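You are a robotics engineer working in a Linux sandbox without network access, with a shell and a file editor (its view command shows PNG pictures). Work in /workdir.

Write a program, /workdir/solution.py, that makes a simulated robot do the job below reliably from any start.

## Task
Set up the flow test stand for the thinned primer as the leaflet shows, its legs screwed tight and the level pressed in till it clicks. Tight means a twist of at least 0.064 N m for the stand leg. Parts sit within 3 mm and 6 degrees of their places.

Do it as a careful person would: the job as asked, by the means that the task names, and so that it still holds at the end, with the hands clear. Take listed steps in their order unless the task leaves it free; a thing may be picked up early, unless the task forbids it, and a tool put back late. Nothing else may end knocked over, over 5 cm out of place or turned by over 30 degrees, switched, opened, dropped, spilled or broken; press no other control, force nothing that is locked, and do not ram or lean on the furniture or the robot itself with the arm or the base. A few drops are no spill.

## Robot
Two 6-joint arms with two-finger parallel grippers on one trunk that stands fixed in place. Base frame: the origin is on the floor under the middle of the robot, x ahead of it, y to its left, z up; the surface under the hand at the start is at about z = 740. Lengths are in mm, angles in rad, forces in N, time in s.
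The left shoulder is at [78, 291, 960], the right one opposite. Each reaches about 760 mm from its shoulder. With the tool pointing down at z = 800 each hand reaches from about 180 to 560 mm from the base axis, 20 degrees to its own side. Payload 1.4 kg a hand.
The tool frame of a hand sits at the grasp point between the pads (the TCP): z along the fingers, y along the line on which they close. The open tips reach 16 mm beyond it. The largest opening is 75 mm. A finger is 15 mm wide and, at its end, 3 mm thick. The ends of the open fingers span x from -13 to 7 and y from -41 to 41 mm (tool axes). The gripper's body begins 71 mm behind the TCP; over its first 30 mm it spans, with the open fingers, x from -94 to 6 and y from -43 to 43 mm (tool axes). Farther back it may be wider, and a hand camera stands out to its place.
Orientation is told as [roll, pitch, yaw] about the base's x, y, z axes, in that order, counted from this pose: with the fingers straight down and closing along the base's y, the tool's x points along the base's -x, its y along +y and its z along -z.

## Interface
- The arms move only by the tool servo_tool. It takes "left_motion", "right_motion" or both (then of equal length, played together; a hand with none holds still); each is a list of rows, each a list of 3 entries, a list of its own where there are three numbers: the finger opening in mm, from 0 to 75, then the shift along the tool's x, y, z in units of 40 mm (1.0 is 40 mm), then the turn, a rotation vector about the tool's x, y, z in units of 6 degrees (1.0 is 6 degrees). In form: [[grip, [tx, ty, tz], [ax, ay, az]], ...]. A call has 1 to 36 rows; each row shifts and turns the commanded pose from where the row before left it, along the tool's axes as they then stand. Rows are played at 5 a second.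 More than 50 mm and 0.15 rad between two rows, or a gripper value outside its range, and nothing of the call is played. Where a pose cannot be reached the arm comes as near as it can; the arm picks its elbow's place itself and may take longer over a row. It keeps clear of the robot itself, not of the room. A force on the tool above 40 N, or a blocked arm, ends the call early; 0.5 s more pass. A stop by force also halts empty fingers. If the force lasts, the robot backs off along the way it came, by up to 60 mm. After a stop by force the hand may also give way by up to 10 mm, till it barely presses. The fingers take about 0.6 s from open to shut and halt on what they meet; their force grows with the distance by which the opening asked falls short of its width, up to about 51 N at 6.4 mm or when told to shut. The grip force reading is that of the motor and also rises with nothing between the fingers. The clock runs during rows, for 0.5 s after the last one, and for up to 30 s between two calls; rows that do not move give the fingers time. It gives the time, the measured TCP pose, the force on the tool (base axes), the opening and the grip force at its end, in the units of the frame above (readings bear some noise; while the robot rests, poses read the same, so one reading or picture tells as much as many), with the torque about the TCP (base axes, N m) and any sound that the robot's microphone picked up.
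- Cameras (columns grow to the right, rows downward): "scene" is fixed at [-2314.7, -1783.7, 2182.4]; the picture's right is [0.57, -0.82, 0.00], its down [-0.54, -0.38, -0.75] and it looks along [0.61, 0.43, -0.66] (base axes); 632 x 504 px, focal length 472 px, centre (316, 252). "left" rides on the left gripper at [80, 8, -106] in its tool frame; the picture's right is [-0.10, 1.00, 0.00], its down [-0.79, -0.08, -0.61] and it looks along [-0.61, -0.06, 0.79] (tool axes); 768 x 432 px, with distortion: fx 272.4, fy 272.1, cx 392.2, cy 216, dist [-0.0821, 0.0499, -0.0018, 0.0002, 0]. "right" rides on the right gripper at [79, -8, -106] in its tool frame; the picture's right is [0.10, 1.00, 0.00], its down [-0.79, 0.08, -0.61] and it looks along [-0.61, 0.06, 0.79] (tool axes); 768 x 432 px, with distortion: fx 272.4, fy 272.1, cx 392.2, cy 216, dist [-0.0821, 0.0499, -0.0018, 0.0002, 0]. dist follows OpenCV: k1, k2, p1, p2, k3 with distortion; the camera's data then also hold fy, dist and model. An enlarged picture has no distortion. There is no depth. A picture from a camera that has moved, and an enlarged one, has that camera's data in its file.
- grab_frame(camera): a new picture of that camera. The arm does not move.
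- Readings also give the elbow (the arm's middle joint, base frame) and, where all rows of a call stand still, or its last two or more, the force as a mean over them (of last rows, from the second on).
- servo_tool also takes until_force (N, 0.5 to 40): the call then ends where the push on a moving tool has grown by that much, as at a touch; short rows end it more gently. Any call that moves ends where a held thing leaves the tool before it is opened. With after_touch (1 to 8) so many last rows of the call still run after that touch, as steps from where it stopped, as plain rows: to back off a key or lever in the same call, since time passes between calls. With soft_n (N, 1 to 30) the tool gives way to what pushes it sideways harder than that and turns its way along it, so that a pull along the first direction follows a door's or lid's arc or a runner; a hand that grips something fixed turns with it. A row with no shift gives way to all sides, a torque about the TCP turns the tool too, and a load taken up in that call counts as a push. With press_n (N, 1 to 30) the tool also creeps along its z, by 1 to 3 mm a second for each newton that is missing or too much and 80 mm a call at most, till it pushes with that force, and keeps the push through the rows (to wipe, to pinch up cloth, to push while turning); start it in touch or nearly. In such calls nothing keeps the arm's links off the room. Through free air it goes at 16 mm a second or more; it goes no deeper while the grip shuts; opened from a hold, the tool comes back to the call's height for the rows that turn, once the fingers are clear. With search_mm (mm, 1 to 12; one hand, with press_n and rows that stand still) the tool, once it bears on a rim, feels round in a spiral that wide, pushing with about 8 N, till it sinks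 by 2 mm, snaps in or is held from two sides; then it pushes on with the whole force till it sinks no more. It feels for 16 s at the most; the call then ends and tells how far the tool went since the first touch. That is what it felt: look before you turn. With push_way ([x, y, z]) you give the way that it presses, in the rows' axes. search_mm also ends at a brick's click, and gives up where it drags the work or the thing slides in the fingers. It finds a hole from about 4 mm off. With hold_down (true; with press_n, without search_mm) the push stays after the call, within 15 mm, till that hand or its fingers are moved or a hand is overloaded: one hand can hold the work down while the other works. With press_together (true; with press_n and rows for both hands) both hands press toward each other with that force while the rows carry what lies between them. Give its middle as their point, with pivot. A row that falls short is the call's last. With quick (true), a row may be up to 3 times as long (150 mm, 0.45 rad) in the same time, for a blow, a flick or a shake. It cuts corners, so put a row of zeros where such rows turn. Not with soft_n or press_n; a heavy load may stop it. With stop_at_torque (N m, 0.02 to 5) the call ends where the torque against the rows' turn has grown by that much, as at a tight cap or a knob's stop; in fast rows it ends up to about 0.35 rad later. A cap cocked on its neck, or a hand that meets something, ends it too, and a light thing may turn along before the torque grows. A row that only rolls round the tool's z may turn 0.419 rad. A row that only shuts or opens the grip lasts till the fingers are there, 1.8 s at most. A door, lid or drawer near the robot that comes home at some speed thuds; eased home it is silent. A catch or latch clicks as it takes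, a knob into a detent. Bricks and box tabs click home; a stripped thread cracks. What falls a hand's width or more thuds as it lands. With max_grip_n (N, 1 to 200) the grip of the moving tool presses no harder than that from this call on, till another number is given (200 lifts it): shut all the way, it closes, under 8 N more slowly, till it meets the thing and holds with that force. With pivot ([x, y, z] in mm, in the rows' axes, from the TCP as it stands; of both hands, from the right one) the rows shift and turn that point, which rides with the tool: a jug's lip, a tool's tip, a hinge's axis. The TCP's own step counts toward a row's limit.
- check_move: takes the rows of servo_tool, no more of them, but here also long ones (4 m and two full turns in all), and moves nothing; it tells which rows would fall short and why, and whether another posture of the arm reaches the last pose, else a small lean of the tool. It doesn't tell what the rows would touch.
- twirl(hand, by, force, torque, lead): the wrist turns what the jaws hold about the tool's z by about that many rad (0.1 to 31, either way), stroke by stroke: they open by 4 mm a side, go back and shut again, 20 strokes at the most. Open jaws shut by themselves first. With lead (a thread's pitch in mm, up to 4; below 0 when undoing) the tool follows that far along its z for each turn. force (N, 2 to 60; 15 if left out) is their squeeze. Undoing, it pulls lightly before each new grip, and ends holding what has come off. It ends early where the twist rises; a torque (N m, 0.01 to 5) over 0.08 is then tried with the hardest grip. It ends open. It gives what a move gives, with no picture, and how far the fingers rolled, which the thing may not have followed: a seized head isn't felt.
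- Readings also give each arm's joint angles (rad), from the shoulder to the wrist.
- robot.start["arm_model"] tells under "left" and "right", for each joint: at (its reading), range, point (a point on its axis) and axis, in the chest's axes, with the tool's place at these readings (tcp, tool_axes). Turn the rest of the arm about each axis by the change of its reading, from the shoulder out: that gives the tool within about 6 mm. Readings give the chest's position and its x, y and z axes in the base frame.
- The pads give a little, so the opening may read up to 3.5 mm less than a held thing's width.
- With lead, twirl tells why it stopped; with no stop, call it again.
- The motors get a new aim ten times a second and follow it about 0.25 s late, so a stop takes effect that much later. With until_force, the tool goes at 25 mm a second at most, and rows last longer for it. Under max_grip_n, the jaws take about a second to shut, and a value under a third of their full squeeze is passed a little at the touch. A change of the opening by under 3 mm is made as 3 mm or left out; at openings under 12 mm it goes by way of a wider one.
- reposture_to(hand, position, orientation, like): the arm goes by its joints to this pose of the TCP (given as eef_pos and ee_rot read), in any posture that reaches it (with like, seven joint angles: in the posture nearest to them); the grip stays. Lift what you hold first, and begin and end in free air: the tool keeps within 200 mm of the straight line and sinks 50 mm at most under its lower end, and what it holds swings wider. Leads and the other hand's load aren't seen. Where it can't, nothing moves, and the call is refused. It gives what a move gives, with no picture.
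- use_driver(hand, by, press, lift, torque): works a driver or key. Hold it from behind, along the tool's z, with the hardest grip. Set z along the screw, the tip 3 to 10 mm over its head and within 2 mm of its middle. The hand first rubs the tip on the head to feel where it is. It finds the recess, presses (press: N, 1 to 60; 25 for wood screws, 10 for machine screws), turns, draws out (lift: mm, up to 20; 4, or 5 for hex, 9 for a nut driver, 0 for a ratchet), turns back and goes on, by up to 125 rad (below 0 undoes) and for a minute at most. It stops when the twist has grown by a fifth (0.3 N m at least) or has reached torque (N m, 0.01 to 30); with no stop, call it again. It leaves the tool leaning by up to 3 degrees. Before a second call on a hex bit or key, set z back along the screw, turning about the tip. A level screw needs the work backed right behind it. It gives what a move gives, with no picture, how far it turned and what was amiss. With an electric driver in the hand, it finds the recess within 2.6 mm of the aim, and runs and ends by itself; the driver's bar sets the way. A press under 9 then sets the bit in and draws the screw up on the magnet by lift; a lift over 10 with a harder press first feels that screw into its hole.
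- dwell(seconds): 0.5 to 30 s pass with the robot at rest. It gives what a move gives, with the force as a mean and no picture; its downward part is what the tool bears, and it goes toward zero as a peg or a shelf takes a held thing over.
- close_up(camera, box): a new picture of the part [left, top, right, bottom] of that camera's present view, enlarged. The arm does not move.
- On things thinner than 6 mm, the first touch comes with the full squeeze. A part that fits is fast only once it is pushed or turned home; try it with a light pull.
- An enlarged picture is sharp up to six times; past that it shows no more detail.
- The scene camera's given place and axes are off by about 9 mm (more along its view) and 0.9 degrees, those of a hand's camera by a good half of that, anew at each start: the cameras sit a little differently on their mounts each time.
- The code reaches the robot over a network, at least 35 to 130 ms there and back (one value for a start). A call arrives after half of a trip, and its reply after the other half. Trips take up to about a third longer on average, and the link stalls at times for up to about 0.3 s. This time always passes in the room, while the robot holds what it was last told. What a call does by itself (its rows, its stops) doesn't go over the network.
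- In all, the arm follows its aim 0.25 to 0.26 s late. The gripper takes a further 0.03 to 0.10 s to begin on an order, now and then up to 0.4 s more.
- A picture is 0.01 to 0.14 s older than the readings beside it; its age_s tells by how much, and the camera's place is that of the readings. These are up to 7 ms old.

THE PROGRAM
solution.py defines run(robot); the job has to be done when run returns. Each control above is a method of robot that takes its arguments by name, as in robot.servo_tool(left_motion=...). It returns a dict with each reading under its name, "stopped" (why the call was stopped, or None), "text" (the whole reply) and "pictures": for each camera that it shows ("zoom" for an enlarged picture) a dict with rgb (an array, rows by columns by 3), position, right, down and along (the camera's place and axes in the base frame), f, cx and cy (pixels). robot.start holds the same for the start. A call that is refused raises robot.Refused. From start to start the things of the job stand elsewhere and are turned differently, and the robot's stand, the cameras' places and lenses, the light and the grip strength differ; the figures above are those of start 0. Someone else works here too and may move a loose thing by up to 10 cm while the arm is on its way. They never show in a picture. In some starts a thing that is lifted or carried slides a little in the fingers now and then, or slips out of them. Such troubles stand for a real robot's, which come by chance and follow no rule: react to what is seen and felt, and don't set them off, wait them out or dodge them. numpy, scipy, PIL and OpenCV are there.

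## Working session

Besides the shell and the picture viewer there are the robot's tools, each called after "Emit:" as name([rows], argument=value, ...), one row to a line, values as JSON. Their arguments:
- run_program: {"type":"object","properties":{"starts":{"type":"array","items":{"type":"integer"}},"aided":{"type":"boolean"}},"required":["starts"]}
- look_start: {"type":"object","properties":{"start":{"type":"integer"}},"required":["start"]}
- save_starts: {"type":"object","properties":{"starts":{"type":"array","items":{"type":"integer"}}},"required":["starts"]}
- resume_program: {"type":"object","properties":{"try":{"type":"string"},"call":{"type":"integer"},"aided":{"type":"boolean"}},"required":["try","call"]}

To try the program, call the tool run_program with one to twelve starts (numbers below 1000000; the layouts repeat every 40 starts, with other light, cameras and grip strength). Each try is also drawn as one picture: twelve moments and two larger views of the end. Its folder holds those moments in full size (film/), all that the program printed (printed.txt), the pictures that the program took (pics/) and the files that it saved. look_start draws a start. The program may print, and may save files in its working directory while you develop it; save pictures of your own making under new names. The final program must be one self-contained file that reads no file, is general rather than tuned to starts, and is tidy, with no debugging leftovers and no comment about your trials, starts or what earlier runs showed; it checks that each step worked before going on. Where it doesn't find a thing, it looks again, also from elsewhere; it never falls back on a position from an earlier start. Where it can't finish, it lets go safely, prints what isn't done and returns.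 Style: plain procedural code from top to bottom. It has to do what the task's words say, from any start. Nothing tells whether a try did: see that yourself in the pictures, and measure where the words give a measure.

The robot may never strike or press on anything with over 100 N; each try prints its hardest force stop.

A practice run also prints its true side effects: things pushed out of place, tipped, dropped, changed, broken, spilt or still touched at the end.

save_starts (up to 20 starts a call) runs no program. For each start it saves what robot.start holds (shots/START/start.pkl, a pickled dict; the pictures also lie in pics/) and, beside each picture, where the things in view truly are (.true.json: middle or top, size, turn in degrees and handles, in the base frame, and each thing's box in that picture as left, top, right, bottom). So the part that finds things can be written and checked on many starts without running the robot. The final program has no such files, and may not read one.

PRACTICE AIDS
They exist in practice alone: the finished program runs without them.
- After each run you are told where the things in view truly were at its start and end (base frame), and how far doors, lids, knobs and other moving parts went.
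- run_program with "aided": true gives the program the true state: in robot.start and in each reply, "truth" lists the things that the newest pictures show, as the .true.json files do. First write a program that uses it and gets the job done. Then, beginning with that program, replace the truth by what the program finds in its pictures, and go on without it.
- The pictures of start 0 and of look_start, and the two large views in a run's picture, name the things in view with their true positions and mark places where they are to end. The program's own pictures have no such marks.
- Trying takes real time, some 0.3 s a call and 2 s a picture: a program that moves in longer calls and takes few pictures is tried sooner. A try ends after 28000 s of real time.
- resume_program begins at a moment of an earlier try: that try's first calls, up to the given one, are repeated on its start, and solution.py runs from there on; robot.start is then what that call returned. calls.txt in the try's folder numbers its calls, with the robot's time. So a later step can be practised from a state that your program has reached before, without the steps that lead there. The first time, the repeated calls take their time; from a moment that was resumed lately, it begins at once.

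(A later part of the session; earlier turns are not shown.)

```bash
cd /workdir && ls && wc -l src/* && cat build.py && cat src/10_geometry.py src/20_drawings.py
```

```text
arm0.pkl
arm1.pkl
armfit0.py
armfit1.py
ba.pkl
ba0.py
ba1.py
ba2.pkl
ba2.py
base.py
build.py
cal0.py
cr.py
cr2.py
edge.py
fing.py
fing2.py
fview.py
g1.py
g2.py
geo.pkl
geo.py
geo2.py
geo3.py
hull.py
kin.py
lf.py
lib.py
lib0.py
mont.py
obs.pkl
off.py
ov.py
pics
pl.py
prof.py
prof2.py
rect.py
rect2.py
runs
sheet.py
shots
showlog.py
solids.py
solution.py
src
start0
stiff.py
t_common.py
t_creep.py
t_leg.py
t_survey.py
top.py
v
  232 src/10_geometry.py
   70 src/20_drawings.py
  167 src/30_arms.py
  116 src/40_driving.py
  179 src/50_seeing.py
  139 src/55_planning.py
   17 src/58_parts.py
   50 src/60_finding.py
   72 src/70_handling.py
 1042 total
import glob,sys
# build.py [main file]  -> solution.py ; lib.py holds the library alone
lib=''.join(open(f).read() for f in sorted(glob.glob('/workdir/src/[1-8]*.py')))
open('/workdir/lib.py','w').write(lib)
extra=''.join(open(f).read() for f in sys.argv[1:])
open('/workdir/solution.py','w').write(lib+extra)
"""Sets up the flow test stand as its leaflet shows.

The hand cameras find everything by fitting drawings of the parts to the edges
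in their pictures. The same fits show where the hands truly are, so each look
also corrects the arms' readings. Lengths are in mm, angles in rad. Poses are
4 x 4 frames in the bench frame: its origin lies on the bench top under the
beaker's seat, with x away from the robot, y to the left and z up.
"""
import cv2
import numpy as np
from numpy.linalg import inv, norm
from scipy.spatial import ConvexHull
from scipy.spatial.transform import Rotation

X, Y, Z = np.eye(3)
HANDS = ("left", "right")
DICE = np.random.default_rng(0)


# ---------------------------------------------------------------- frames

def shift(x=0.0, y=0.0, z=0.0):
    place = np.stack(np.broadcast_arrays(x, y, z), -1)
    T = np.tile(np.eye(4), place.shape[:-1] + (1, 1))
    T[..., :3, 3] = place
    return T


def spin(axis, angle):
    """Frames turned about the x (0), y (1) or z (2) axis."""
    T = np.tile(np.eye(4), np.shape(angle) + (1, 1))
    i, j = (axis + 1) % 3, (axis + 2) % 3
    T[..., i, i] = T[..., j, j] = np.cos(angle)
    T[..., j, i] = np.sin(angle)
    T[..., i, j] = -np.sin(angle)
    return T


def motion(step, about=np.zeros(3)):
    """The frame that turns by the vector step[3:] about a point and shifts by step[:3]."""
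    T = np.eye(4)
    T[:3, :3] = cv2.Rodrigues(np.array(step[3:], float))[0]
    T[:3, 3] = about + step[:3] - T[:3, :3] @ about
    return T


def step_between(A, B):
    """The shift and turn that take frame A to frame B."""
    turn = Rotation.from_matrix(B[:3, :3] @ A[:3, :3].T).as_rotvec()
    return np.r_[B[:3, 3] - A[:3, 3], turn]


def carry(T, points):
    return np.atleast_2d(points) @ np.swapaxes(T[..., :3, :3], -1, -2) + T[..., None, :3, 3]


def spread(place, turn):
    """Covariance of a step, from its deviations in mm and rad."""
    return np.diag(np.r_[np.ones(3) * place, np.ones(3) * turn] ** 2 + 1e-12)


def tilt(T):
    return np.arccos(np.clip(T[..., 2, 2], -1, 1))


# ---------------------------------------------------------------- solids

def turned(profile, x=0.0, y=0.0, drawn=True):
    """A solid of revolution from its (radius, height) profile."""
    profile = np.array(profile, float)
    r = profile[:, 0].max()
    return dict(profile=profile, at=np.array([x, y, 0.0]), drawn=drawn,
                low=np.array([x - r, y - r, profile[:, 1].min()]),
                high=np.array([x + r, y + r, profile[:, 1].max()]))


def disc(r, z, x=0.0, y=0.0):
    return turned([(r, z), (0, z)], x, y)


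def rod(r, z0, z1, x=0.0, y=0.0):
    return turned([(0, z0), (r, z0), (r, z1), (0, z1)], x, y, drawn=False)


def hull(corners, lines=(), bore=0.0):
    """A convex solid, drawn by the given lines, with a round hole through its middle."""
    corners = np.array(corners, float)
    planes = np.unique(ConvexHull(corners).equations.round(6), axis=0)
    return dict(corners=corners, planes=planes, lines=np.array(lines, float), bore=bore,
                drawn=len(lines) > 0, low=corners.min(0), high=corners.max(0))


def block(x0, x1, y0, y1, z0, z1, drawn=True, bore=0.0):
    corners = np.array([(x, y, z) for x in (x0, x1) for y in (y0, y1) for z in (z0, z1)])
    lines = [corners[[i, i | bit]] for i in range(8) for bit in (1, 2, 4) if not i & bit]
    if z1 - z0 < 0.5:
        lines = [line for line in lines if line[:, 2].min() == z1]
    return hull(corners, lines if drawn else (), bore)


def along(a, b, pace):
    """Points and directions along a line."""
    length = norm(b - a)
    n = max(1, round(length / pace))
    return np.c_[a + np.outer((np.arange(n) + 0.5) / n, b - a), np.tile((b - a) / length, (n, 1))]


def outline(solid, eye, pace):
    """Points and directions along a solid's edges and its contour for that eye."""
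    if "planes" in solid:
        return [along(a, b, pace) for a, b in solid["lines"]]
    at, profile = solid["at"], solid["profile"]
    e = eye - at
    curves = []
    for r, z in np.unique(profile[profile[:, 0] > 0], axis=0):
        a = np.linspace(0, 2 * np.pi, max(8, round(2 * np.pi * r / pace)), endpoint=False)
        c, s = np.cos(a), np.sin(a)
        curves.append(np.stack([at[0] + r * c, at[1] + r * s, z + 0 * a, -s, c, 0 * a], 1))
    for (r0, z0), (r1, z1) in zip(profile, profile[1:]):
        if z1 - z0 > 2:
            c = (r0 + (r1 - r0) / (z1 - z0) * (e[2] - z0)) / (np.hypot(e[0], e[1]) + 1e-9)
            for side in (1, -1) if abs(c) < 1 else ():
                a = np.arctan2(e[1], e[0]) + side * np.arccos(c)
                out = np.array([np.cos(a), np.sin(a), 0])
                curves.append(along(at + r0 * out + z0 * Z, at + r1 * out + z1 * Z, pace))
    return curves


def hides(solid, eye, points):
    """Which of the points the solid hides from the eye."""
    ray = eye - points
    near = 0.3 / norm(ray, axis=1)
    with np.errstate(all="ignore"):
        if "planes" in solid:
            planes = solid["planes"]
            slope = ray @ planes[:, :3].T + 1e-12
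            t = -(points @ planes[:, :3].T + planes[:, 3] + 0.03) / slope
            t0 = np.maximum(np.where(slope < 0, t, 0).max(1), 0.1 * near)
            t1 = np.minimum(np.where(slope > 0, t, 1).min(1), 1)
            middle = (solid["low"] + solid["high"]) / 2
            wide = [norm((points - middle + ray * t[:, None])[:, :2], axis=1) for t in (t0, t1)]
            return (t0 < t1) & (np.maximum(*wide) > solid["bore"] + 0.05)
        p = points - solid["at"]
        hit = np.zeros(len(p), bool)
        for (r0, z0), (r1, z1) in zip(solid["profile"], solid["profile"][1:]):
            if z0 == z1:
                t = (z0 - p[:, 2]) / ray[:, 2]
                r = np.hypot(p[:, 0] + t * ray[:, 0], p[:, 1] + t * ray[:, 1])
                hit |= (t > near) & (t < 1) & ((r - r0) * (r - r1) < 0)
                continue
            k = (r1 - r0) / (z1 - z0)
            r, rise = r0 + k * (p[:, 2] - z0), k * ray[:, 2]
            a = ray[:, 0] ** 2 + ray[:, 1] ** 2 - rise ** 2
            b = p[:, 0] * ray[:, 0] + p[:, 1] * ray[:, 1] - r * rise
            root = np.sqrt(b * b - a * (p[:, 0] ** 2 + p[:, 1] ** 2 - r * r))
            for t in ((root - b) / a, (-root - b) / a):
                z = p[:, 2] + t * ray[:, 2]
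                hit |= (t > near) & (t < 1) & ((z - z0) * (z - z1) < 0)
        return hit


def distance(solid, points):
    """How far the points lie outside the solid; negative within."""
    if "planes" in solid:
        outside = (points @ solid["planes"][:, :3].T + solid["planes"][:, 3]).max(1)
        if solid["bore"]:
            middle = (solid["low"] + solid["high"]) / 2
            outside = np.maximum(outside, solid["bore"] - norm((points - middle)[:, :2], axis=1))
        return outside
    r, z = norm((points - solid["at"])[:, :2], axis=1), points[:, 2]
    least, within = np.full(len(r), np.inf), np.zeros(len(r), bool)
    for (r0, z0), (r1, z1) in zip(solid["profile"], solid["profile"][1:]):
        dr, dz = r1 - r0, z1 - z0
        t = np.clip(((r - r0) * dr + (z - z0) * dz) / (dr * dr + dz * dz), 0, 1)
        least = np.minimum(least, np.hypot(r - r0 - t * dr, z - z0 - t * dz))
        if dz:
            within ^= ((z0 > z) != (z1 > z)) & (r0 + dr * (z - z0) / dz > r)
    return np.where(within, -least, least)


def skin(solids, pace):
    """Points spread over the solids' surfaces."""
    points = []
    for solid in solids:
        if "planes" in solid:
            for a, b, c in solid["corners"][ConvexHull(solid["corners"]).simplices]:
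                n = int(max(norm(b - a), norm(c - a), norm(c - b)) / pace * 2) + 1
                points += [a + (b - a) * i / n + (c - a) * j / n
                           for i in range(n + 1) for j in range(n + 1 - i)]
            continue
        for a, b in zip(solid["profile"], solid["profile"][1:]):
            for r, z in np.linspace(a, b, int(norm(b - a) / pace) + 2):
                turn = np.linspace(0, 2 * np.pi, int(2 * np.pi * r / pace) + 1, endpoint=False)
                points += list(solid["at"] + np.c_[r * np.cos(turn), r * np.sin(turn), z + 0 * turn])
    points = np.array(points)
    points = points[np.argsort(-norm(points - points.mean(0), axis=1))]
    kept = points[np.unique(np.floor(points / pace), axis=0, return_index=True)[1]]
    return np.vstack([kept, points[ConvexHull(points).vertices]])


def hidden(things, eye, points):
    """Which of the points any of the things hides from the eye."""
    gone = np.zeros(len(points), bool)
    ray = points - eye
    ray /= norm(ray, axis=1)[:, None]
    for thing in things:
        back = inv(thing["T"])
        own_eye, own_points, own_ray = carry(back, eye)[0], carry(back, points), ray @ back[:3, :3].T
        for solid in thing["solids"]:
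            middle, size = (solid["low"] + solid["high"]) / 2 - own_eye, solid["high"] - solid["low"]
            near = np.flatnonzero((middle @ middle - (own_ray @ middle) ** 2 < size @ size / 4) & ~gone)
            if len(near):
                gone[near] = hides(solid, own_eye, own_points[near])
    return gone


def clearance(T, points, things, enough):
    """For each frame, how far the points that ride on it keep from the things."""
    least = np.full(len(T), float(enough))
    middle = (points.min(0) + points.max(0)) / 2
    size = norm(points - middle, axis=1).max()
    for thing in things:
        own = inv(thing["T"]) @ T
        centres = carry(own, middle)[:, 0]
        for solid in thing["solids"]:
            low, high = solid["low"], solid["high"]
            rows = np.flatnonzero(norm(centres - np.clip(centres, low, high), axis=1) < size + least)
            if len(rows):
                moved = carry(own[rows], points)
                near = np.nonzero(((moved > low - enough) & (moved < high + enough)).all(2))
                np.minimum.at(least, rows[near[0]], distance(solid, moved[near]))
    return least


# ---------------------------------------------------------------- drawings of the bench and the parts

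PLATE_TOP, TRAY_TOP = 12.0, 6.0
STUDS = [(54.0, 0.0), (-22.82, 48.94), (-22.82, -48.94)]
SOCKET = (-48.0, 0.0)
BRACKETS = (5.1, -105.1)


def board(x0, x1, y0, y1, low, top, screw_inset, screw_top):
    """A board that is screwed to the bench at its corners."""
    return [block(x0, x1, y0, y1, low, top)] + [
        disc(3.3, screw_top, x, y)
        for x in (x0 + screw_inset[0], x1 - screw_inset[0])
        for y in (y0 + screw_inset[1], y1 - screw_inset[1])]


def holder(x, half, top, bore):
    return [block(x - half, x + half, -240 - half, -240 + half, TRAY_TOP, top, bore=bore),
            disc(bore, top, x, -240)]


BASE_PLATE = (
    board(-64.6, 79.5, -144.5, 79.5, 1.5, 11.1, (10.55, 11.5), 13.15)
    + [turned([(31.8, 12), (31.8, 19), (29, 19), (27, 17.15), (27, 12)])]
    + [turned([(3, 12), (3, 22.7), (2, 24.2), (0, 24.2)], x, y) for x, y in STUDS]
    + [block(-28.73, 39.02, y, y + 2.7, 12, 19.9) for y in (-131.02, -81.98)]
    + [block(x, x + 2.7, y, y + 11, 12, 19.9) for x in (-28.73, 36.32) for y in (-128.32, -92.98)])
LEG_TRAY = board(-185, 80, 110, 270, 1, 5.9, (8, 8), 7.15)
HOLDER_STRIP = (board(-185, 80, -285, -195, 1, 5.9, (8, 8), 7.15)
                + holder(30, 32.7, 58, 25.7) + holder(-70, 29, 20, 22) + holder(-150, 17.7, 18, 4.6))
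GUN_TRAY = board(-190, 115, -625, -420, 1, 5.9, (8, 8), 7.15)
BENCH_TOP = (-238, 445, -420, 440)
ROOM = [block(-238, 445, -1500, 440, -60, 0, False),
        block(-900, 500, 440, 500, -60, 900, False),
        block(445, 500, -1500, 440, -60, 900, False),
        block(-180, 105, -615, -432, 0, 62, False),
        block(-180, 350, -1200, -630, 0, 280, False),
        block(125, 350, -1000, -510, 0, 280, False)]
CHEST = [block(-200, 135, -120, 120, 300, 1150, False)]
SHEET = [(-96.5, 210, 0), (-96.5, -210, 0), (37.5, -210, 265), (37.5, 210, 265)]
LEAFLET = [hull(SHEET + [(96.5, 210, 0), (96.5, -210, 0)], [(SHEET[i - 1], SHEET[i]) for i in range(4)])]

LEG = [turned([(0, 0), (8, 0), (8, 13), (8, 80.8), (9, 80.8), (9, 110), (4, 110), (4, 122.5), (2.5, 124), (0, 124)])]
BEAKER = [turned([(0, 0), (26, 0), (26, 12), (26, 24), (26, 36), (26, 48), (26, 60), (24, 60), (24, 2), (0, 2)])]
CUP = [turned([(0, 0), (5.2, 0), (5.2, 6.5), (25, 22), (25, 50), (29, 50), (29, 66), (22.9, 66), (21.8, 65),
               (21.8, 23), (0, 9)])]
SIEVE = [turned([(0, 0), (19.9, 0), (21.7, 12), (29, 12), (29, 28), (26.9, 28), (18.4, 1.2), (0, 1.2)])]
LEVEL = [turned([(0, 0), (3.85, 0), (3.85, 8.5), (11, 8.5), (11, 19.9), (10.4, 20.6), (9, 21), (4, 21),
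                 (2.4, 21), (0, 21)])]
RING = ([turned([(25.7, 0), (68, 0), (68, 8), (25.7, 8), (25.7, 0)]),
         turned([(10.8, 8), (10.8, 10.7), (4.5, 10.7), (0, 10.7)], *SOCKET)]
        + [disc(4.6, 8, x, y) for x, y in STUDS])
WATCH = [hull([(sx * (30 - a), sy * (22 - b), 8.5 + sz * (8.5 - c))
               for sx in (1, -1) for sy in (1, -1) for sz in (1, -1)
               for a, b, c in ((0, 3, 3), (3, 0, 3), (3, 3, 0))]),
         block(1.5, 22.5, -18, 18, 17, 17.4), disc(5.5, 18, -16, 10), disc(5.5, 18, -16, -10)]

FINGER_EDGE = np.array([
    (5.95, 24.93, -54.45), (5.88, 19.88, -41.94), (5.88, 13.09, -25.98), (5.54, 7.39, -11.23),
    (5.66, 4.87, 3.02), (5.8, 2.66, 14.56), (4.93, 0.17, 15.37), (-3.1, 0, 14.99), (-8.05, 0, 11.1),
    (-17.46, 0, 0.95), (-30.97, 0.89, -14.03), (-44.06, 1.75, -29.46)])
FINGER_CUTS = [(16, -6, 2.9), (0, -19.5, 5.6), (-11, -29.5, 7.6), (-38, -58, 18.5), (-55, -96, 26), (-70, -96, 26)]
FINGER = [hull([(x, y, z) for z, back, thick in pair for x in (back, 6) for y in (0, thick)])
          for pair in zip(FINGER_CUTS, FINGER_CUTS[1:])]
FINGER_EDGES = hull(FINGER[0]["corners"], list(zip(FINGER_EDGE, FINGER_EDGE[1:])))
PALM = [block(-96, 7, -44, 44, -87, -59, False), block(-96, -44, -22, 22, -108, -87, False),
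        rod(31, -200, -87, -44)]
CAMERA = [block(-20, 75, -13, 13, -128, -116, False), block(68, 106, -24, 24, -141, -103, False)]
```

```bash
cd /workdir && cat src/30_arms.py src/40_driving.py
```

```text
# ---------------------------------------------------------------- the arms, as read and as they truly stand

SHOULDERS = {"left": np.array([60.0, 300, 960]), "right": np.array([60.0, -300, 960])}
FLANGE = shift(166.3, 0, -44) @ spin(1, np.pi / 2)
JOINT_LOW = np.array([-2.5, -1.535, 0.035, -1.535, -1.535, -2.059])
JOINT_HIGH = np.array([2.5, 2.059, 3.054, 1.535, 1.535, 2.059])
JOINT_AXES = (2, 1, 1, 1, 2, 0)
FRICTION = np.array([0.004, 0.013, 0.011, 0.008, 0.007, 0.005])
TOOL_DOWN = np.diag([-1.0, 1, -1, 1])

# What may be wrong in one arm's readings: joint zeros, sag, play, its base and its hand.
ARM_ERRORS = np.r_[[0.04] * 6, [0.01] * 6, [0.003] * 6, [1.0] * 3, [0.7] * 3, [0.004] * 3]
ERRORS = np.r_[300, 300, 6, 0.002, 0.002, 0.5, ARM_ERRORS, ARM_ERRORS]

STATE = {}
ARMS = {}
THINGS = {}


def hand_pose(x, y, z, pitch, yaw):
    """A tool frame with the fingers leaning forward by pitch, toward the heading yaw."""
    return shift(x, y, z) @ spin(2, yaw) @ spin(1, -pitch) @ TOOL_DOWN


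def links(hand, q):
    """The frames of the six joints and of the tool, in the robot's base frame."""
    q = np.asarray(q)
    offsets = (SHOULDERS[hand], (20, 0, 0), (264, 0, 0), (245, 0, 60), (74, 0, 0), (0, 0, 0))
    frames, T = [], np.eye(4)
    for j, (offset, axis) in enumerate(zip(offsets, JOINT_AXES)):
        T = T @ shift(*offset) @ spin(axis, q[..., j] - (np.pi / 2 if j == 1 else 0))
        frames.append(T)
    return frames + [T @ FLANGE]


def jacobian(frames):
    """How the tool shifts and turns with each joint."""
    axes = np.array([F[:3, axis] for F, axis in zip(frames, JOINT_AXES)])
    return np.c_[np.cross(axes, frames[6][:3, 3] - np.array([F[:3, 3] for F in frames[:6]])), axes].T


def joints(hand, T):
    """The joint angles for tool frames in the base frame, and their room to the nearest limit."""
    T = T @ inv(FLANGE)
    wrist = T[..., :3, 3] - SHOULDERS[hand]
    swing = np.arctan2(wrist[..., 1], wrist[..., 0])
    M = spin(2, -swing) @ T
    dip = np.arctan2(-M[..., 2, 0], M[..., 0, 0])
    dip = (dip + np.pi / 2) % (2 * np.pi) - np.pi / 2
    out = np.hypot(wrist[..., 0], wrist[..., 1]) - 20 - 74 * np.cos(dip)
    down = -wrist[..., 2] - 74 * np.sin(dip)
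    upper, fore, crank = 264, np.hypot(245, 60), np.arctan2(60, 245)
    stretch = (out ** 2 + down ** 2 - upper ** 2 - fore ** 2) / (2 * upper * fore)
    bend = np.arccos(np.clip(stretch, -1, 1))
    lift = np.arctan2(down, out) - np.arctan2(fore * np.sin(bend), upper + fore * np.cos(bend))
    q = np.stack([swing, lift + np.pi / 2, bend + crank, dip - lift - bend - crank,
                  np.arcsin(np.clip(M[..., 1, 0], -1, 1)), np.arctan2(-M[..., 1, 2], M[..., 1, 1])], -1)
    room = np.minimum(q - JOINT_LOW, JOINT_HIGH - q).min(-1)
    return q, np.minimum(room, 2 * (0.97 - stretch))


def arm_errors(hand):
    return slice(6, 33) if hand == "left" else slice(33, 60)


def levers(hand, q):
    """How much the arm's weight loads each joint."""
    frames = links(hand, q)
    mass = frames[6][..., :3, :] @ np.array([-44, 0, -110, 1])
    return np.stack([np.cross(mass - T[..., :3, 3], -Z / 400)[..., None, :] @ T[..., :3, axis, None]
                     for T, axis in zip(frames, JOINT_AXES)], -1)[..., 0, 0, :]


def mounts(hand):
    """Where the arm's base stands in the bench frame, and the hand on its flange."""
    errors = STATE["errors"]
    own = errors[arm_errors(hand)]
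    return STATE["base"] @ shift(*own[18:21]), motion(own[21:27])


def misread(hand, q, push):
    own = STATE["errors"][arm_errors(hand)]
    return own[:6] + own[6:12] * levers(hand, q) + own[12:18] * push


def true_links(hand, q, push=0.0):
    """The frames of the joints and the tool in the bench frame, for joint angles as read."""
    base, mount = mounts(hand)
    frames = [base @ T for T in links(hand, q + misread(hand, q, push))]
    return frames[:6] + [frames[6] @ mount]


def true_joints(hand, T):
    """The joint angles, as they will be read, that bring the tool to frames in the bench frame."""
    base, mount = mounts(hand)
    q, room = joints(hand, inv(base) @ T @ inv(mount))
    q = q - misread(hand, q, 0.0)
    return q, np.minimum(room, np.minimum(q - JOINT_LOW, JOINT_HIGH - q).min(-1))


def pushing(hand):
    """Which way each motor leans against its joint's friction."""
    return np.clip((ARMS[hand]["aim"] - ARMS[hand]["q"]) / FRICTION, -1, 1)


def tool(hand):
    """Where the tool is now: by the corrected readings and the last look from near this posture."""
    arm = ARMS[hand]
    T = true_links(hand, arm["q"], pushing(hand))[6]
    q, miss = arm["miss"]
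    return motion(miss * np.exp(-4 * np.sum((arm["q"] - q) ** 2)), T[:3, 3]) @ T


def sensitivity(hand, q, push):
    """The tool's frame, and how it moves with each of the errors."""
    frames = true_links(hand, q, push)
    T, by_joint = frames[6], jacobian(frames)
    J = np.zeros((6, len(ERRORS)))
    J[:, :6] = np.eye(6)
    J[:3, 3:6] = np.cross(np.eye(3), T[:3, 3]).T
    J[:, arm_errors(hand)] = np.c_[by_joint, by_joint * levers(hand, q), by_joint * push,
                                   np.r_[STATE["base"][:3, :3], np.zeros((3, 3))], np.kron(np.eye(2), T[:3, :3])]
    return T, J


def calibrate():
    """Fits the robot's place and the errors of its readings to all sightings of the hands."""
    for _ in range(2):
        known = np.diag(ERRORS ** -2.0)
        pull = -known @ STATE["errors"]
        for hand, q, push, seen, doubt in STATE["sightings"]:
            T, J = sensitivity(hand, q, push)
            miss, weight = step_between(T, seen), inv(doubt + spread(0.4, 0.003))
            weight /= 1 + (miss @ weight @ miss / 40 if len(STATE["sightings"]) > 8 else 0)
            known += J.T @ weight @ J
            pull += J.T @ weight @ miss
        STATE["doubt"] = inv(known)
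        step = STATE["doubt"] @ pull
        STATE["errors"] += step
        STATE["base"] = motion(step[:6]) @ STATE["base"]


def tool_doubt(hand):
    """The covariance of the tool's pose as the corrected readings give it."""
    J = sensitivity(hand, ARMS[hand]["q"], pushing(hand))[1]
    return J @ STATE["doubt"] @ J.T + spread(0.8, 0.005)


def gripper(T, gap):
    """The hand with its fingers that far open, as things."""
    return [dict(solids=PALM + CAMERA, T=T)] + [
        dict(solids=FINGER, T=T @ np.diag([1, side, 1, 1]) @ shift(0, gap / 2, 0)) for side in (1, -1)]


def forearm(hand):
    """An arm's links and its hand, as things."""
    frames = true_links(hand, ARMS[hand]["q"])
    return [dict(solids=[block(-45, 310, -42, 42, -42, 42, False)], T=frames[1]),
            dict(solids=[block(-45, 285, -40, 40, -42, 98, False)], T=frames[2]),
            dict(solids=[block(-40, 110, -38, 38, -40, 105, False)], T=frames[3])
            ] + gripper(frames[6], ARMS[hand]["gap"])


def other(hand):
    return HANDS[1 - HANDS.index(hand)]


# ---------------------------------------------------------------- driving the arms

class Trouble(Exception):
    """A step did not go as it should."""


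def read(reply):
    """Takes the joint angles from a reply, refined by its reading of the tool's position."""
    STATE["reply"] = reply
    for hand, side in zip(HANDS, (1, -1)):
        q = np.delete(reply[hand + "_joint angles"], 2) - [0, 0, 0, 0, np.pi / 2, 0]
        q *= [-side, 1, 1, 1, side, -side]
        frames = links(hand, q)
        J = jacobian(frames)[:3]
        q += J.T @ np.linalg.solve(J @ J.T + 6e4 * np.eye(3), reply[hand + "_eef_pos"] - frames[6][:3, 3])
        ARMS[hand].update(q=q, gap=reply[hand + "_finger_gap"])


def wake(robot):
    STATE.clear()
    THINGS.clear()
    STATE.update(robot=robot, errors=np.zeros(len(ERRORS)), doubt=np.diag(ERRORS ** 2), sightings=[],
                 base=shift(0, 0, -740), heard="")
    for hand in HANDS:
        ARMS[hand] = dict(grip=75.0, miss=(np.zeros(6), np.zeros(6)), holds=None)
    read(robot.start)
    for arm in ARMS.values():
        arm["aim"] = arm["q"].copy()


def paced(hand, path, speed):
    """Joint angles along a path from where the arm stands, one set for each row, easing in and out."""
    path = np.vstack([ARMS[hand]["q"], path])
    fine = np.vstack([np.linspace(a, b, 12, endpoint=False) for a, b in zip(path, path[1:])] + [path[-1]])
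    T = links(hand, fine)[6]
    turn = Rotation.from_matrix(T[1:, :3, :3] @ np.swapaxes(T[:-1, :3, :3], 1, 2)).magnitude()
    effort = np.max([norm(np.diff(T[:, :3, 3], axis=0), axis=1), 270 * turn,
                     200 * np.abs(np.diff(fine, axis=0)).max(1)], 0)
    covered = np.r_[0, np.cumsum(effort + 1e-9)]
    n = int(covered[-1] / speed) + (4 if covered[-1] > speed / 2 else 1)
    stride = np.minimum(np.minimum(np.arange(n) + 1, n - np.arange(n)), 3)
    marks = np.cumsum(stride) / stride.sum() * covered[-1]
    return np.array([np.interp(marks, covered, column) for column in fine.T]).T


def play(hand, aims, **options):
    """Plays a list of aims (joint angles) for a hand."""
    arm = ARMS[hand]
    for first in range(0, len(aims), 36):
        q = np.vstack([arm["aim"], aims[first:first + 36]])
        T = links(hand, q)[6]
        steps = inv(T[:-1]) @ T[1:]
        turns = Rotation.from_matrix(steps[:, :3, :3]).as_rotvec(degrees=True)
        rows = [[arm["grip"], (step[:3, 3] / 40).tolist(), (turn / 6).tolist()] for step, turn in zip(steps, turns)]
        reply = STATE["robot"].servo_tool(**{hand + "_motion": rows}, **options)
        read(reply)
        arm["aim"] = q[-1]
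        STATE["heard"] += reply["text"]
        if reply["stopped"]:
            arm["aim"] = arm["q"].copy()
            raise Trouble(f"the {hand} arm was stopped: {reply['stopped']}")


def set_grip(hand, gap, force=None):
    ARMS[hand]["grip"] = float(np.clip(gap, 0, 75))
    play(hand, [ARMS[hand]["aim"]] * 2, **({"max_grip_n": force} if force else {}))


def follow(hand, path, speed, free=True):
    """Moves through joint angles; each motor is aimed ahead by as much as its friction holds it back."""
    arm = ARMS[hand]
    rows = np.vstack([arm["q"], paced(hand, path, speed)])
    lean, aims = arm["aim"] - arm["q"], []
    for i in range(1, len(rows)):
        ahead = rows[min(i + 2, len(rows) - 1)] - rows[max(i - 3, 0)]
        way = np.sign(ahead) * (np.abs(ahead) > 0.001)
        drag = FRICTION * np.minimum(0.4 + np.abs(ahead) / FRICTION / 2, 1)
        lean = np.where(way * lean < drag * way ** 2, way * drag, lean)
        aims.append(rows[i] + lean)
    play(hand, aims + aims[-1:])
    if free:
        lean = arm["aim"] - arm["q"]
        lean += 0.4 * (np.abs(ahead) > 0.01) * (way * FRICTION - lean)
        arm["aim"] = arm["q"] + np.clip(lean, -1.6 * FRICTION, 1.6 * FRICTION)


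def line(hand, *goals):
    """The joint angles that take the tool straight from pose to pose."""
    poses = [tool(hand)]
    for goal in goals:
        start = poses[-1]
        step = step_between(start, goal)
        parts = np.linspace(0, 1, 2 + int(norm(step[:3]) / 10 + norm(step[3:]) / 0.1))[1:]
        poses += [motion(part * step, start[:3, 3]) @ start for part in parts]
    q, room = true_joints(hand, np.array(poses))
    if room[1:].min() < min(room[0], 0) - 0.02:
        raise Trouble(f"the {hand} arm does not reach that far")
    return q[1:] + ARMS[hand]["q"] - q[0]


def glide(hand, goal, within=1.5, point=np.eye(4), speed=10.0, rounds=8):
    """Brings the tool straight to a pose in free air, minding most a point that rides on it."""
    weights = np.array([1, 1, 0.45, 40, 40, 40])
    for _ in range(rounds):
        here = tool(hand) @ point
        miss = weights * step_between(here, goal @ point)
        if norm(miss) < within:
            return True
        if norm(miss) > 4:
            follow(hand, line(hand, goal), speed)
            continue
        J = weights[:, None] * jacobian(true_links(hand, ARMS[hand]["q"])[:6] + [here])
        follow(hand, [ARMS[hand]["q"] + np.linalg.solve(J.T @ J + 2500 * np.eye(6), J.T @ miss)], speed)
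    return False
```

```bash
cd /workdir && cat src/50_seeing.py src/55_planning.py
```

```text
# ---------------------------------------------------------------- pictures, and fitting drawings to their edges

FULL_VIEW = (0, 0, 768, 432)


def snap(hand, box=FULL_VIEW):
    """A picture of a part of the hand camera's view."""
    shot = STATE["robot"].close_up(camera=hand, box=[int(round(side)) for side in box])["pictures"]["zoom"]
    return develop(hand, shot)


def develop(hand, shot):
    arm = ARMS[hand]
    if "lens" not in arm:
        T = shift(*shot["position"])
        T[:3, :3] = Rotation.from_matrix(np.c_[shot["right"], shot["down"], shot["along"]]).as_matrix()
        arm["lens"] = inv(links(hand, arm["q"])[6]) @ T
    tones = cv2.GaussianBlur(np.sqrt(shot["rgb"].astype(np.float32) + 4), (0, 0), 0.8)
    grain = np.median(norm(tones[::3, 2::3] - tones[::3, :-2:3][:, :tones[0, 2::3].shape[0]], axis=2)) / 2
    T = tool(hand)
    return dict(hand=hand, rgb=shot["rgb"], tones=tones, faint=0.1 + 1.5 * grain, f=shot["f"],
                middle=np.array([shot["cx"], shot["cy"]]) - 0.5, size=np.array(tones.shape[1::-1]),
                cam=T @ arm["lens"], gap=arm["gap"], others=forearm(other(hand)))


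def project(pic, points):
    """Pixels and depths of points."""
    own = (points - pic["cam"][:3, 3]) @ pic["cam"][:3, :3]
    return own[..., :2] / np.maximum(own[..., 2:], 1e-3) * pic["f"] + pic["middle"], own[..., 2]


def framed(pic, points, border=3):
    pixels, depth = project(pic, points)
    return (depth > 15) & (pixels > border).all(-1) & (pixels < pic["size"] - 1 - border).all(-1)


def in_the_way(pic):
    """The parts of the robot that may hide things in this picture."""
    hand = gripper(pic["cam"] @ inv(ARMS[pic["hand"]]["lens"]), pic["gap"] - 0.8)
    hand[0]["solids"] = PALM
    for finger in hand[1:]:
        finger["T"] = finger["T"] @ shift(0.4, 0, 0.4) @ np.diag([1.03, 1.12, 1, 1])
    return hand + pic["others"]


def edges(things, pic, blockers, stride=4.0):
    """Points and directions of the things' edges that the picture shows."""
    eye, found = pic["cam"][:3, 3], [np.zeros((0, 6))]
    for thing in things:
        own_eye = carry(inv(thing["T"]), eye)[0]
        curves = []
        for solid in thing["solids"]:
            if solid["drawn"]:
                away = norm((solid["low"] + solid["high"]) / 2 - own_eye)
                curves += outline(solid, own_eye, max(0.8, stride * away / pic["f"]))
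        if curves:
            E = np.vstack(curves)
            found.append(np.c_[carry(thing["T"], E[:, :3]), E[:, 3:] @ thing["T"][:3, :3].T])
    E = np.vstack(found)
    E = E[framed(pic, E[:, :3])]
    return E[~hidden(blockers, eye, E[:, :3])]


def crossings(pic, pixels, normals, reach):
    """Offsets and strengths of the four best edges that cross each normal."""
    offsets = np.arange(-reach - 1, reach + 1.01, 0.5)
    sideways = normals[:, None, ::-1] * [1.5, -1.5]
    grid = pixels[:, None] + offsets[:, None] * normals[:, None]
    a, b, c = (cv2.remap(pic["tones"], (grid + side * sideways).astype(np.float32), None, cv2.INTER_LINEAR,
                         borderMode=cv2.BORDER_REPLICATE) for side in (-1, 0, 1))
    mean, slant = (a + b + c) / 3, (c - a)[:, 2:-2] / 3
    rise = mean[:, 2:] - mean[:, :-2]
    rise = np.sqrt(np.einsum("ijk,ijk->ij", rise, rise))
    peaks = (rise[:, 1:-1] > rise[:, :-2]) & (rise[:, 1:-1] >= rise[:, 2:])
    peaks = peaks * (rise[:, 1:-1] - 1.2 * np.sqrt(np.einsum("ijk,ijk->ij", slant, slant)))
    best, row = np.argsort(-peaks, axis=1)[:, :4], np.arange(len(pixels))[:, None]
    a, b, c = (rise[row, best + i] for i in range(3))
    strength = np.clip(peaks[row, best] / pic["faint"] - 0.5, 0, None)
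    return (offsets[best + 2] + np.clip(0.25 * (a - c) / np.minimum(a - 2 * b + c, -1e-6), -0.3, 0.3),
            strength / (strength + 1))


def measure(pic, E, about, doubt):
    """How edge points move in the picture with a step, and where edges truly lie; in units of tolerance."""
    pixels, depth = project(pic, E[:, :3])
    ahead = project(pic, E[:, :3] + 0.1 * E[:, 3:])[0] - pixels
    normals = ahead[:, ::-1] * [1, -1] / (norm(ahead, axis=1)[:, None] + 1e-9)
    scale = (pic["f"] / depth)[:, None]
    push = np.c_[normals, -np.sum(normals * (pixels - pic["middle"]), 1) / pic["f"]] @ pic["cam"][:3, :3].T * scale
    J = np.c_[push, np.cross(E[:, :3] - about, push)]
    wander = np.sqrt(np.percentile(np.einsum("ij,jk,ik->i", J, doubt, J), 80))
    offsets, strength = crossings(pic, pixels, normals, round(np.clip(2.5 * wander + 2, 3, 36)))
    tolerance = np.hypot(0.6, 0.13 * scale)
    return J / tolerance, offsets / tolerance, strength


def best_step(J, offsets, strength, expected, prior, doubt, tries):
    """The step that lays most edge points on edges, sought from many beginnings."""
    def match(steps, width, rows=slice(None)):
        miss = (offsets[rows] - (steps @ J[rows].T)[..., None]).astype(np.float32) / np.float32(width)
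        return strength[rows] / (1 + miss * miss) ** 2

    known = inv(prior)
    wander = np.sqrt(np.mean(np.einsum("ij,jk,ik->i", J, doubt, J)))
    steps = np.zeros((1, 6))
    if tries > 1:
        few = DICE.permutation(len(J))[:200]
        steps = DICE.normal(size=(60 * tries, 6)) @ np.linalg.cholesky(doubt).T * DICE.uniform(0.3, 1.4, (60 * tries, 1))
        merit = match(steps, 1.5 + 0.2 * wander, few).max(2).sum(1)
        steps = np.vstack([np.zeros(6), steps[np.argsort(-merit)[:tries]]])
    squares = (J[:, :, None] * J[:, None]).reshape(-1, 36)
    worth = 0.25 / max(1.0, len(J) / 500) ** 0.5
    for width in np.geomspace(2 + 0.25 * wander, 1.5, 7):
        weights = match(steps, width) ** 2
        target = (weights * offsets).sum(2) / (weights.sum(2) + 1e-12)
        weight = np.sqrt(weights.max(2)) * worth * (1.5 / width) ** 2
        sure = (weight @ squares).reshape(-1, 6, 6)
        steps = np.linalg.solve(sure + known, ((weight * target) @ J + known @ expected)[..., None])[..., 0]
    fits = match(steps, 1.5).max(2)
    i = np.argmax(worth * fits.sum(1) - 0.5 * np.einsum("ij,jk,ik->i", steps - expected, known, steps - expected))
    return steps[i], sure[i], fits[i].mean()


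def fit(things, pics, prior, about, blockers, rounds=3, tries=12, stride=4.0):
    """The motion that lays the things' edges on the pictures' edges, its information, the fit's quality and size."""
    total, sure, quality, count = np.eye(4), np.zeros((6, 6)), 0.0, 0
    doubt = prior
    for turn in range(rounds):
        moved = [dict(thing, T=total @ thing["T"]) for thing in things]
        pivot = carry(total, about)[0]
        found = [(pic, edges(moved, pic, blockers(pic, moved), stride)) for pic in pics]
        found = [measure(pic, E, pivot, doubt) for pic, E in found if len(E)]
        count = sum(len(f[0]) for f in found)
        if count < 15:
            return total, np.zeros((6, 6)), 0.0, count
        expected = step_between(total @ shift(*about), shift(*about))
        step, sure, quality = best_step(*(np.vstack(f) for f in zip(*found)), expected, prior, doubt,
                                        tries if turn < rounds - 1 else 1)
        total = motion(step, pivot) @ total
        doubt = inv(sure / 30 + 4 * inv(doubt))
    return total, sure, quality, count


def scenery(*but):
    return [thing for name, thing in THINGS.items() if name not in but]


def find_lens(hand, pics):
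    """Finds the camera's true place on the hand from the fingers' outline."""
    arm = ARMS[hand]
    for prior in (spread(5, 0.006), spread(1, 0.004)):
        pics = [dict(pic, cam=arm["lens"]) for pic in pics]
        fingers = [dict(finger, solids=[FINGER_EDGES]) for finger in gripper(np.eye(4), pics[0]["gap"])[1:]]
        T, _, quality, _ = fit(fingers, pics, prior, arm["lens"][:3, 3], lambda pic, moved: [], 4, 30, 3.0)
        arm["lens"] = inv(T) @ arm["lens"]
    return quality


def locate(pics, rounds=3, tries=8):
    """Finds where the pictures of one hand were taken from, by the fixed things that they show."""
    hand = pics[0]["hand"]
    arm, T = ARMS[hand], tool(hand)
    for pic in pics:
        pic["cam"] = T @ arm["lens"]
    marks = [thing for thing in THINGS.values() if thing.get("fixed")]
    rest = [thing for thing in THINGS.values() if not thing.get("fixed")]
    fixed, sure, quality, count = fit(marks, pics, tool_doubt(hand), T[:3, 3],
                                      lambda pic, moved: moved + rest + in_the_way(pic), rounds, tries, 5.0)
    if quality < 0.25 or count < 60:
        return 0.0
    seen = inv(fixed) @ T
    for pic in pics:
        pic["cam"] = seen @ arm["lens"]
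    STATE["sightings"].append((hand, arm["q"], pushing(hand), seen, inv(sure + inv(spread(30, 0.2)))))
    calibrate()
    arm["miss"] = arm["q"], step_between(true_links(hand, arm["q"], pushing(hand))[6], seen)
    return quality


# ---------------------------------------------------------------- keeping clear of things

TIP_SKIN = skin(FINGER[:3], 4.5)
ROOT_SKIN = skin(FINGER[3:], 10)
BODY_SKINS = [skin(PALM[:2], 16), skin(PALM[2:], 20), skin(CAMERA, 14)]
ARM_BONES = [(1, np.array([[264.0, 0, 0]]), 55), (2, np.linspace((60, 0, 50), (200, 0, 60), 4), 50),
             (3, np.array([[0.0, 0, 0], [74, 0, 0], [74, 0, 50]]), 52)]


def obstacles(hand, *but):
    return scenery(*but) + forearm(other(hand)) + [dict(solids=CHEST, T=STATE["base"])]


def elbow_room(hand, q, gap, things, enough):
    """How far the fingertips, and the rest of the hand and arm, keep from the things at each set of joint angles."""
    frames = true_links(hand, q)
    T = frames[6]
    fingers = [T @ np.diag([1, side, 1, 1]) @ shift(0, gap / 2, 0) for side in (1, -1)]
    tips = [clearance(F, TIP_SKIN, things, enough[0]) for F in fingers]
    body = ([clearance(F, ROOT_SKIN, things, enough[1]) for F in fingers]
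            + [clearance(T, points, things, enough[1] + 2) - 2 for points in BODY_SKINS]
            + [clearance(frames[link], points, things, enough[1] + r) - r for link, points, r in ARM_BONES])
    return np.min(tips, 0), np.min(body, 0)


def leeway(hand, q, things):
    """How far the arm and what it holds keep from the things at each set of joint angles, and where the tool is."""
    arm = ARMS[hand]
    T = true_links(hand, q)[6]
    least = np.minimum(*elbow_room(hand, q, arm["gap"], things, (30, 30)))
    if arm["holds"]:
        name, grasp = arm["holds"]
        least = np.minimum(least, clearance(T @ grasp, THINGS[name]["skin"], things, 30))
    return least, T[:, :3, 3]


def travel(hand, goal, speed=30.0):
    """Takes the tool to a pose by a way that keeps clear of everything."""
    arm = ARMS[hand]
    things = obstacles(hand, *(arm["holds"] or ())[:1])
    start, end = arm["q"], true_joints(hand, goal)[0]
    (first, last), (here, there) = leeway(hand, np.array([start, end]), things)

    def narrowest(a, b):
        """The least leeway on a stretch, not counting the closeness that its ends bring with them."""
        key = a.tobytes() + b.tobytes()
        if key not in known:
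            least, places = leeway(hand, np.linspace(a, b, 3 + int(np.abs(a - b).max() / 0.04)), things)
            excused = np.minimum(first + 0.15 * norm(places - here, axis=1), last + 0.15 * norm(places - there, axis=1))
            known[key] = np.where(least < excused - 2, least, 30).min()
        return known[key]

    def stations(T):
        inward = carry(STATE["base"], SHOULDERS[hand])[0] - T[:3, 3]
        inward = inward * [1, 1, 0] / norm(inward[:2])
        poses = [T] + [shift(*(up * Z + back * inward)) @ T @ shift(0, 0, -out)
                       for up in (0, 50, 110, 180, 260) for back, out in ((0, 0), (0, 50), (70, 0), (150, 0))][1:]
        q, room = true_joints(hand, np.array(poses))
        return q[1:][room[1:] > 0.03]

    known, home = {}, true_joints(hand, rest_pose(hand))[0]
    ways = [[start, a, b, end] for a in [start, *stations(tool(hand))] for b in [end, *stations(goal)]]
    ways += [[a, b, home, c, d] for a, b, c, d in ways]
    ways.sort(key=lambda way: norm(np.diff(way, axis=0) * [2, 2, 1.5, 1, 1, 0.5], axis=1).sum())
    for margin, pace in ((26, speed), (14, speed / 2), (5, speed / 3)):
        for way in ways:
            stretches = [(a, b) for a, b in zip(way, way[1:]) if a is not b]
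            if all(narrowest(a, b) > margin for a, b in stretches[:1] + stretches[:0:-1]):
                return follow(hand, [b for a, b in stretches], pace)
    raise Trouble(f"the {hand} arm finds no free way")


def rest_pose(hand):
    side = 1 if hand == "left" else -1
    return STATE["base"] @ hand_pose(280, side * 270, 1030, 0.1, 0.0)


# ---------------------------------------------------------------- choosing grips

PAD = hull([(x, y, z) for x, z in ((5.5, 14.5), (-3.5, 14.5), (-27, -11), (5.5, -11)) for y in (-50, 50)])
HEADINGS = spin(2, np.radians(np.arange(0, 360, 15)))


def grips(zones, pitches, headings=HEADINGS[:1]):
    """Tool frames in a part's frame, by the finger gap, with how well each holds.

    A zone is an upright line midway between the fingers: its distance from the part's axis,
    its lower and upper end, the heading of the hand, and the width between the fingers.
    """
    found = {}
    for out, low, high, heading, width in zones:
        zone = shift(out, 0, 0) @ spin(2, heading)
        lines = np.array([(x, 0, z) for x in (-2, 2) for z in np.arange(low + 0.25, high, 0.5)])
        for pitch in np.radians(pitches):
            for height, pad in ((high - 3, (0, 0, 10)), (max(high - 7, low + 2), (-0.5, 0, 9)),
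                                (max(high - 10, low + 4), (-4, 0, 2))):
                G = hand_pose(0, 0, height, pitch, 0) @ inv(shift(*pad))
                touch = (distance(PAD, carry(inv(G), lines)) < 0).reshape(2, -1).sum(1).min() / 2
                if touch > 3.5:
                    found.setdefault(width, []).extend((H @ zone @ G, min(touch, 13) / 7) for H in headings)
    return {width: tuple(np.array(column) for column in zip(*rows)) for width, rows in found.items()}


def rate(hand, T, gap, things, lifts=(0, 14, 32, 60)):
    """How well the hand can stand at each pose and come to it from above; -99 where it cannot."""
    shape, T = T.shape[:-2], T.reshape(-1, 4, 4)
    good = np.flatnonzero(T[:, 2, 2] < 0.2)
    worst = np.ones((3, len(T)))
    for lift in lifts:
        q, room = true_joints(hand, shift(0, 0, lift) @ T[good])
        good, q, room = good[room > 0.05], q[room > 0.05], room[room > 0.05]
        tips, body = elbow_room(hand, q, gap, things, (5, 15))
        worst[:, good] = np.minimum(worst[:, good], [room / 0.3, tips / 5, body / 15])
        good = good[(tips > 1) & (body > 3)]
    merit = np.full(len(T), -99.0)
    merit[good] = np.sqrt(worst[:, good]).sum(0) * 1.5 - 0.8 * np.abs(tilt(T[good]) - 2.75) ** 2
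    return merit.reshape(shape)


def choose_grip(name, goal, hands=HANDS):
    """The best hand, finger gap, and tool poses for taking a part and setting it down at the goal."""
    part = THINGS[name]
    turns = HEADINGS[:, None] if part["round"] else np.eye(4)[None, None]
    best = (-50, None)
    for hand in hands:
        for width, (G, hold) in part["grips"].items():
            put = rate(hand, goal @ turns @ G, width + 7, obstacles(hand, name))
            G, hold, put = G[put.max(0) > -50], hold[put.max(0) > -50], put[:, put.max(0) > -50]
            for spare in (16, 9) if len(G) else ():
                gap = min(width + spare, 75)
                take = rate(hand, part["T"] @ turns @ G, gap, obstacles(hand))
                merit = hold + put.max(0) + take.max(0)
                i = merit.argmax()
                if merit[i] > best[0]:
                    best = merit[i], dict(hand=hand, width=width, gap=gap, grip=turns[take[:, i].argmax(), 0] @ G[i],
                                          put=goal @ turns[put[:, i].argmax(), 0] @ G[i], merit=merit[i])
    return best[1]
```

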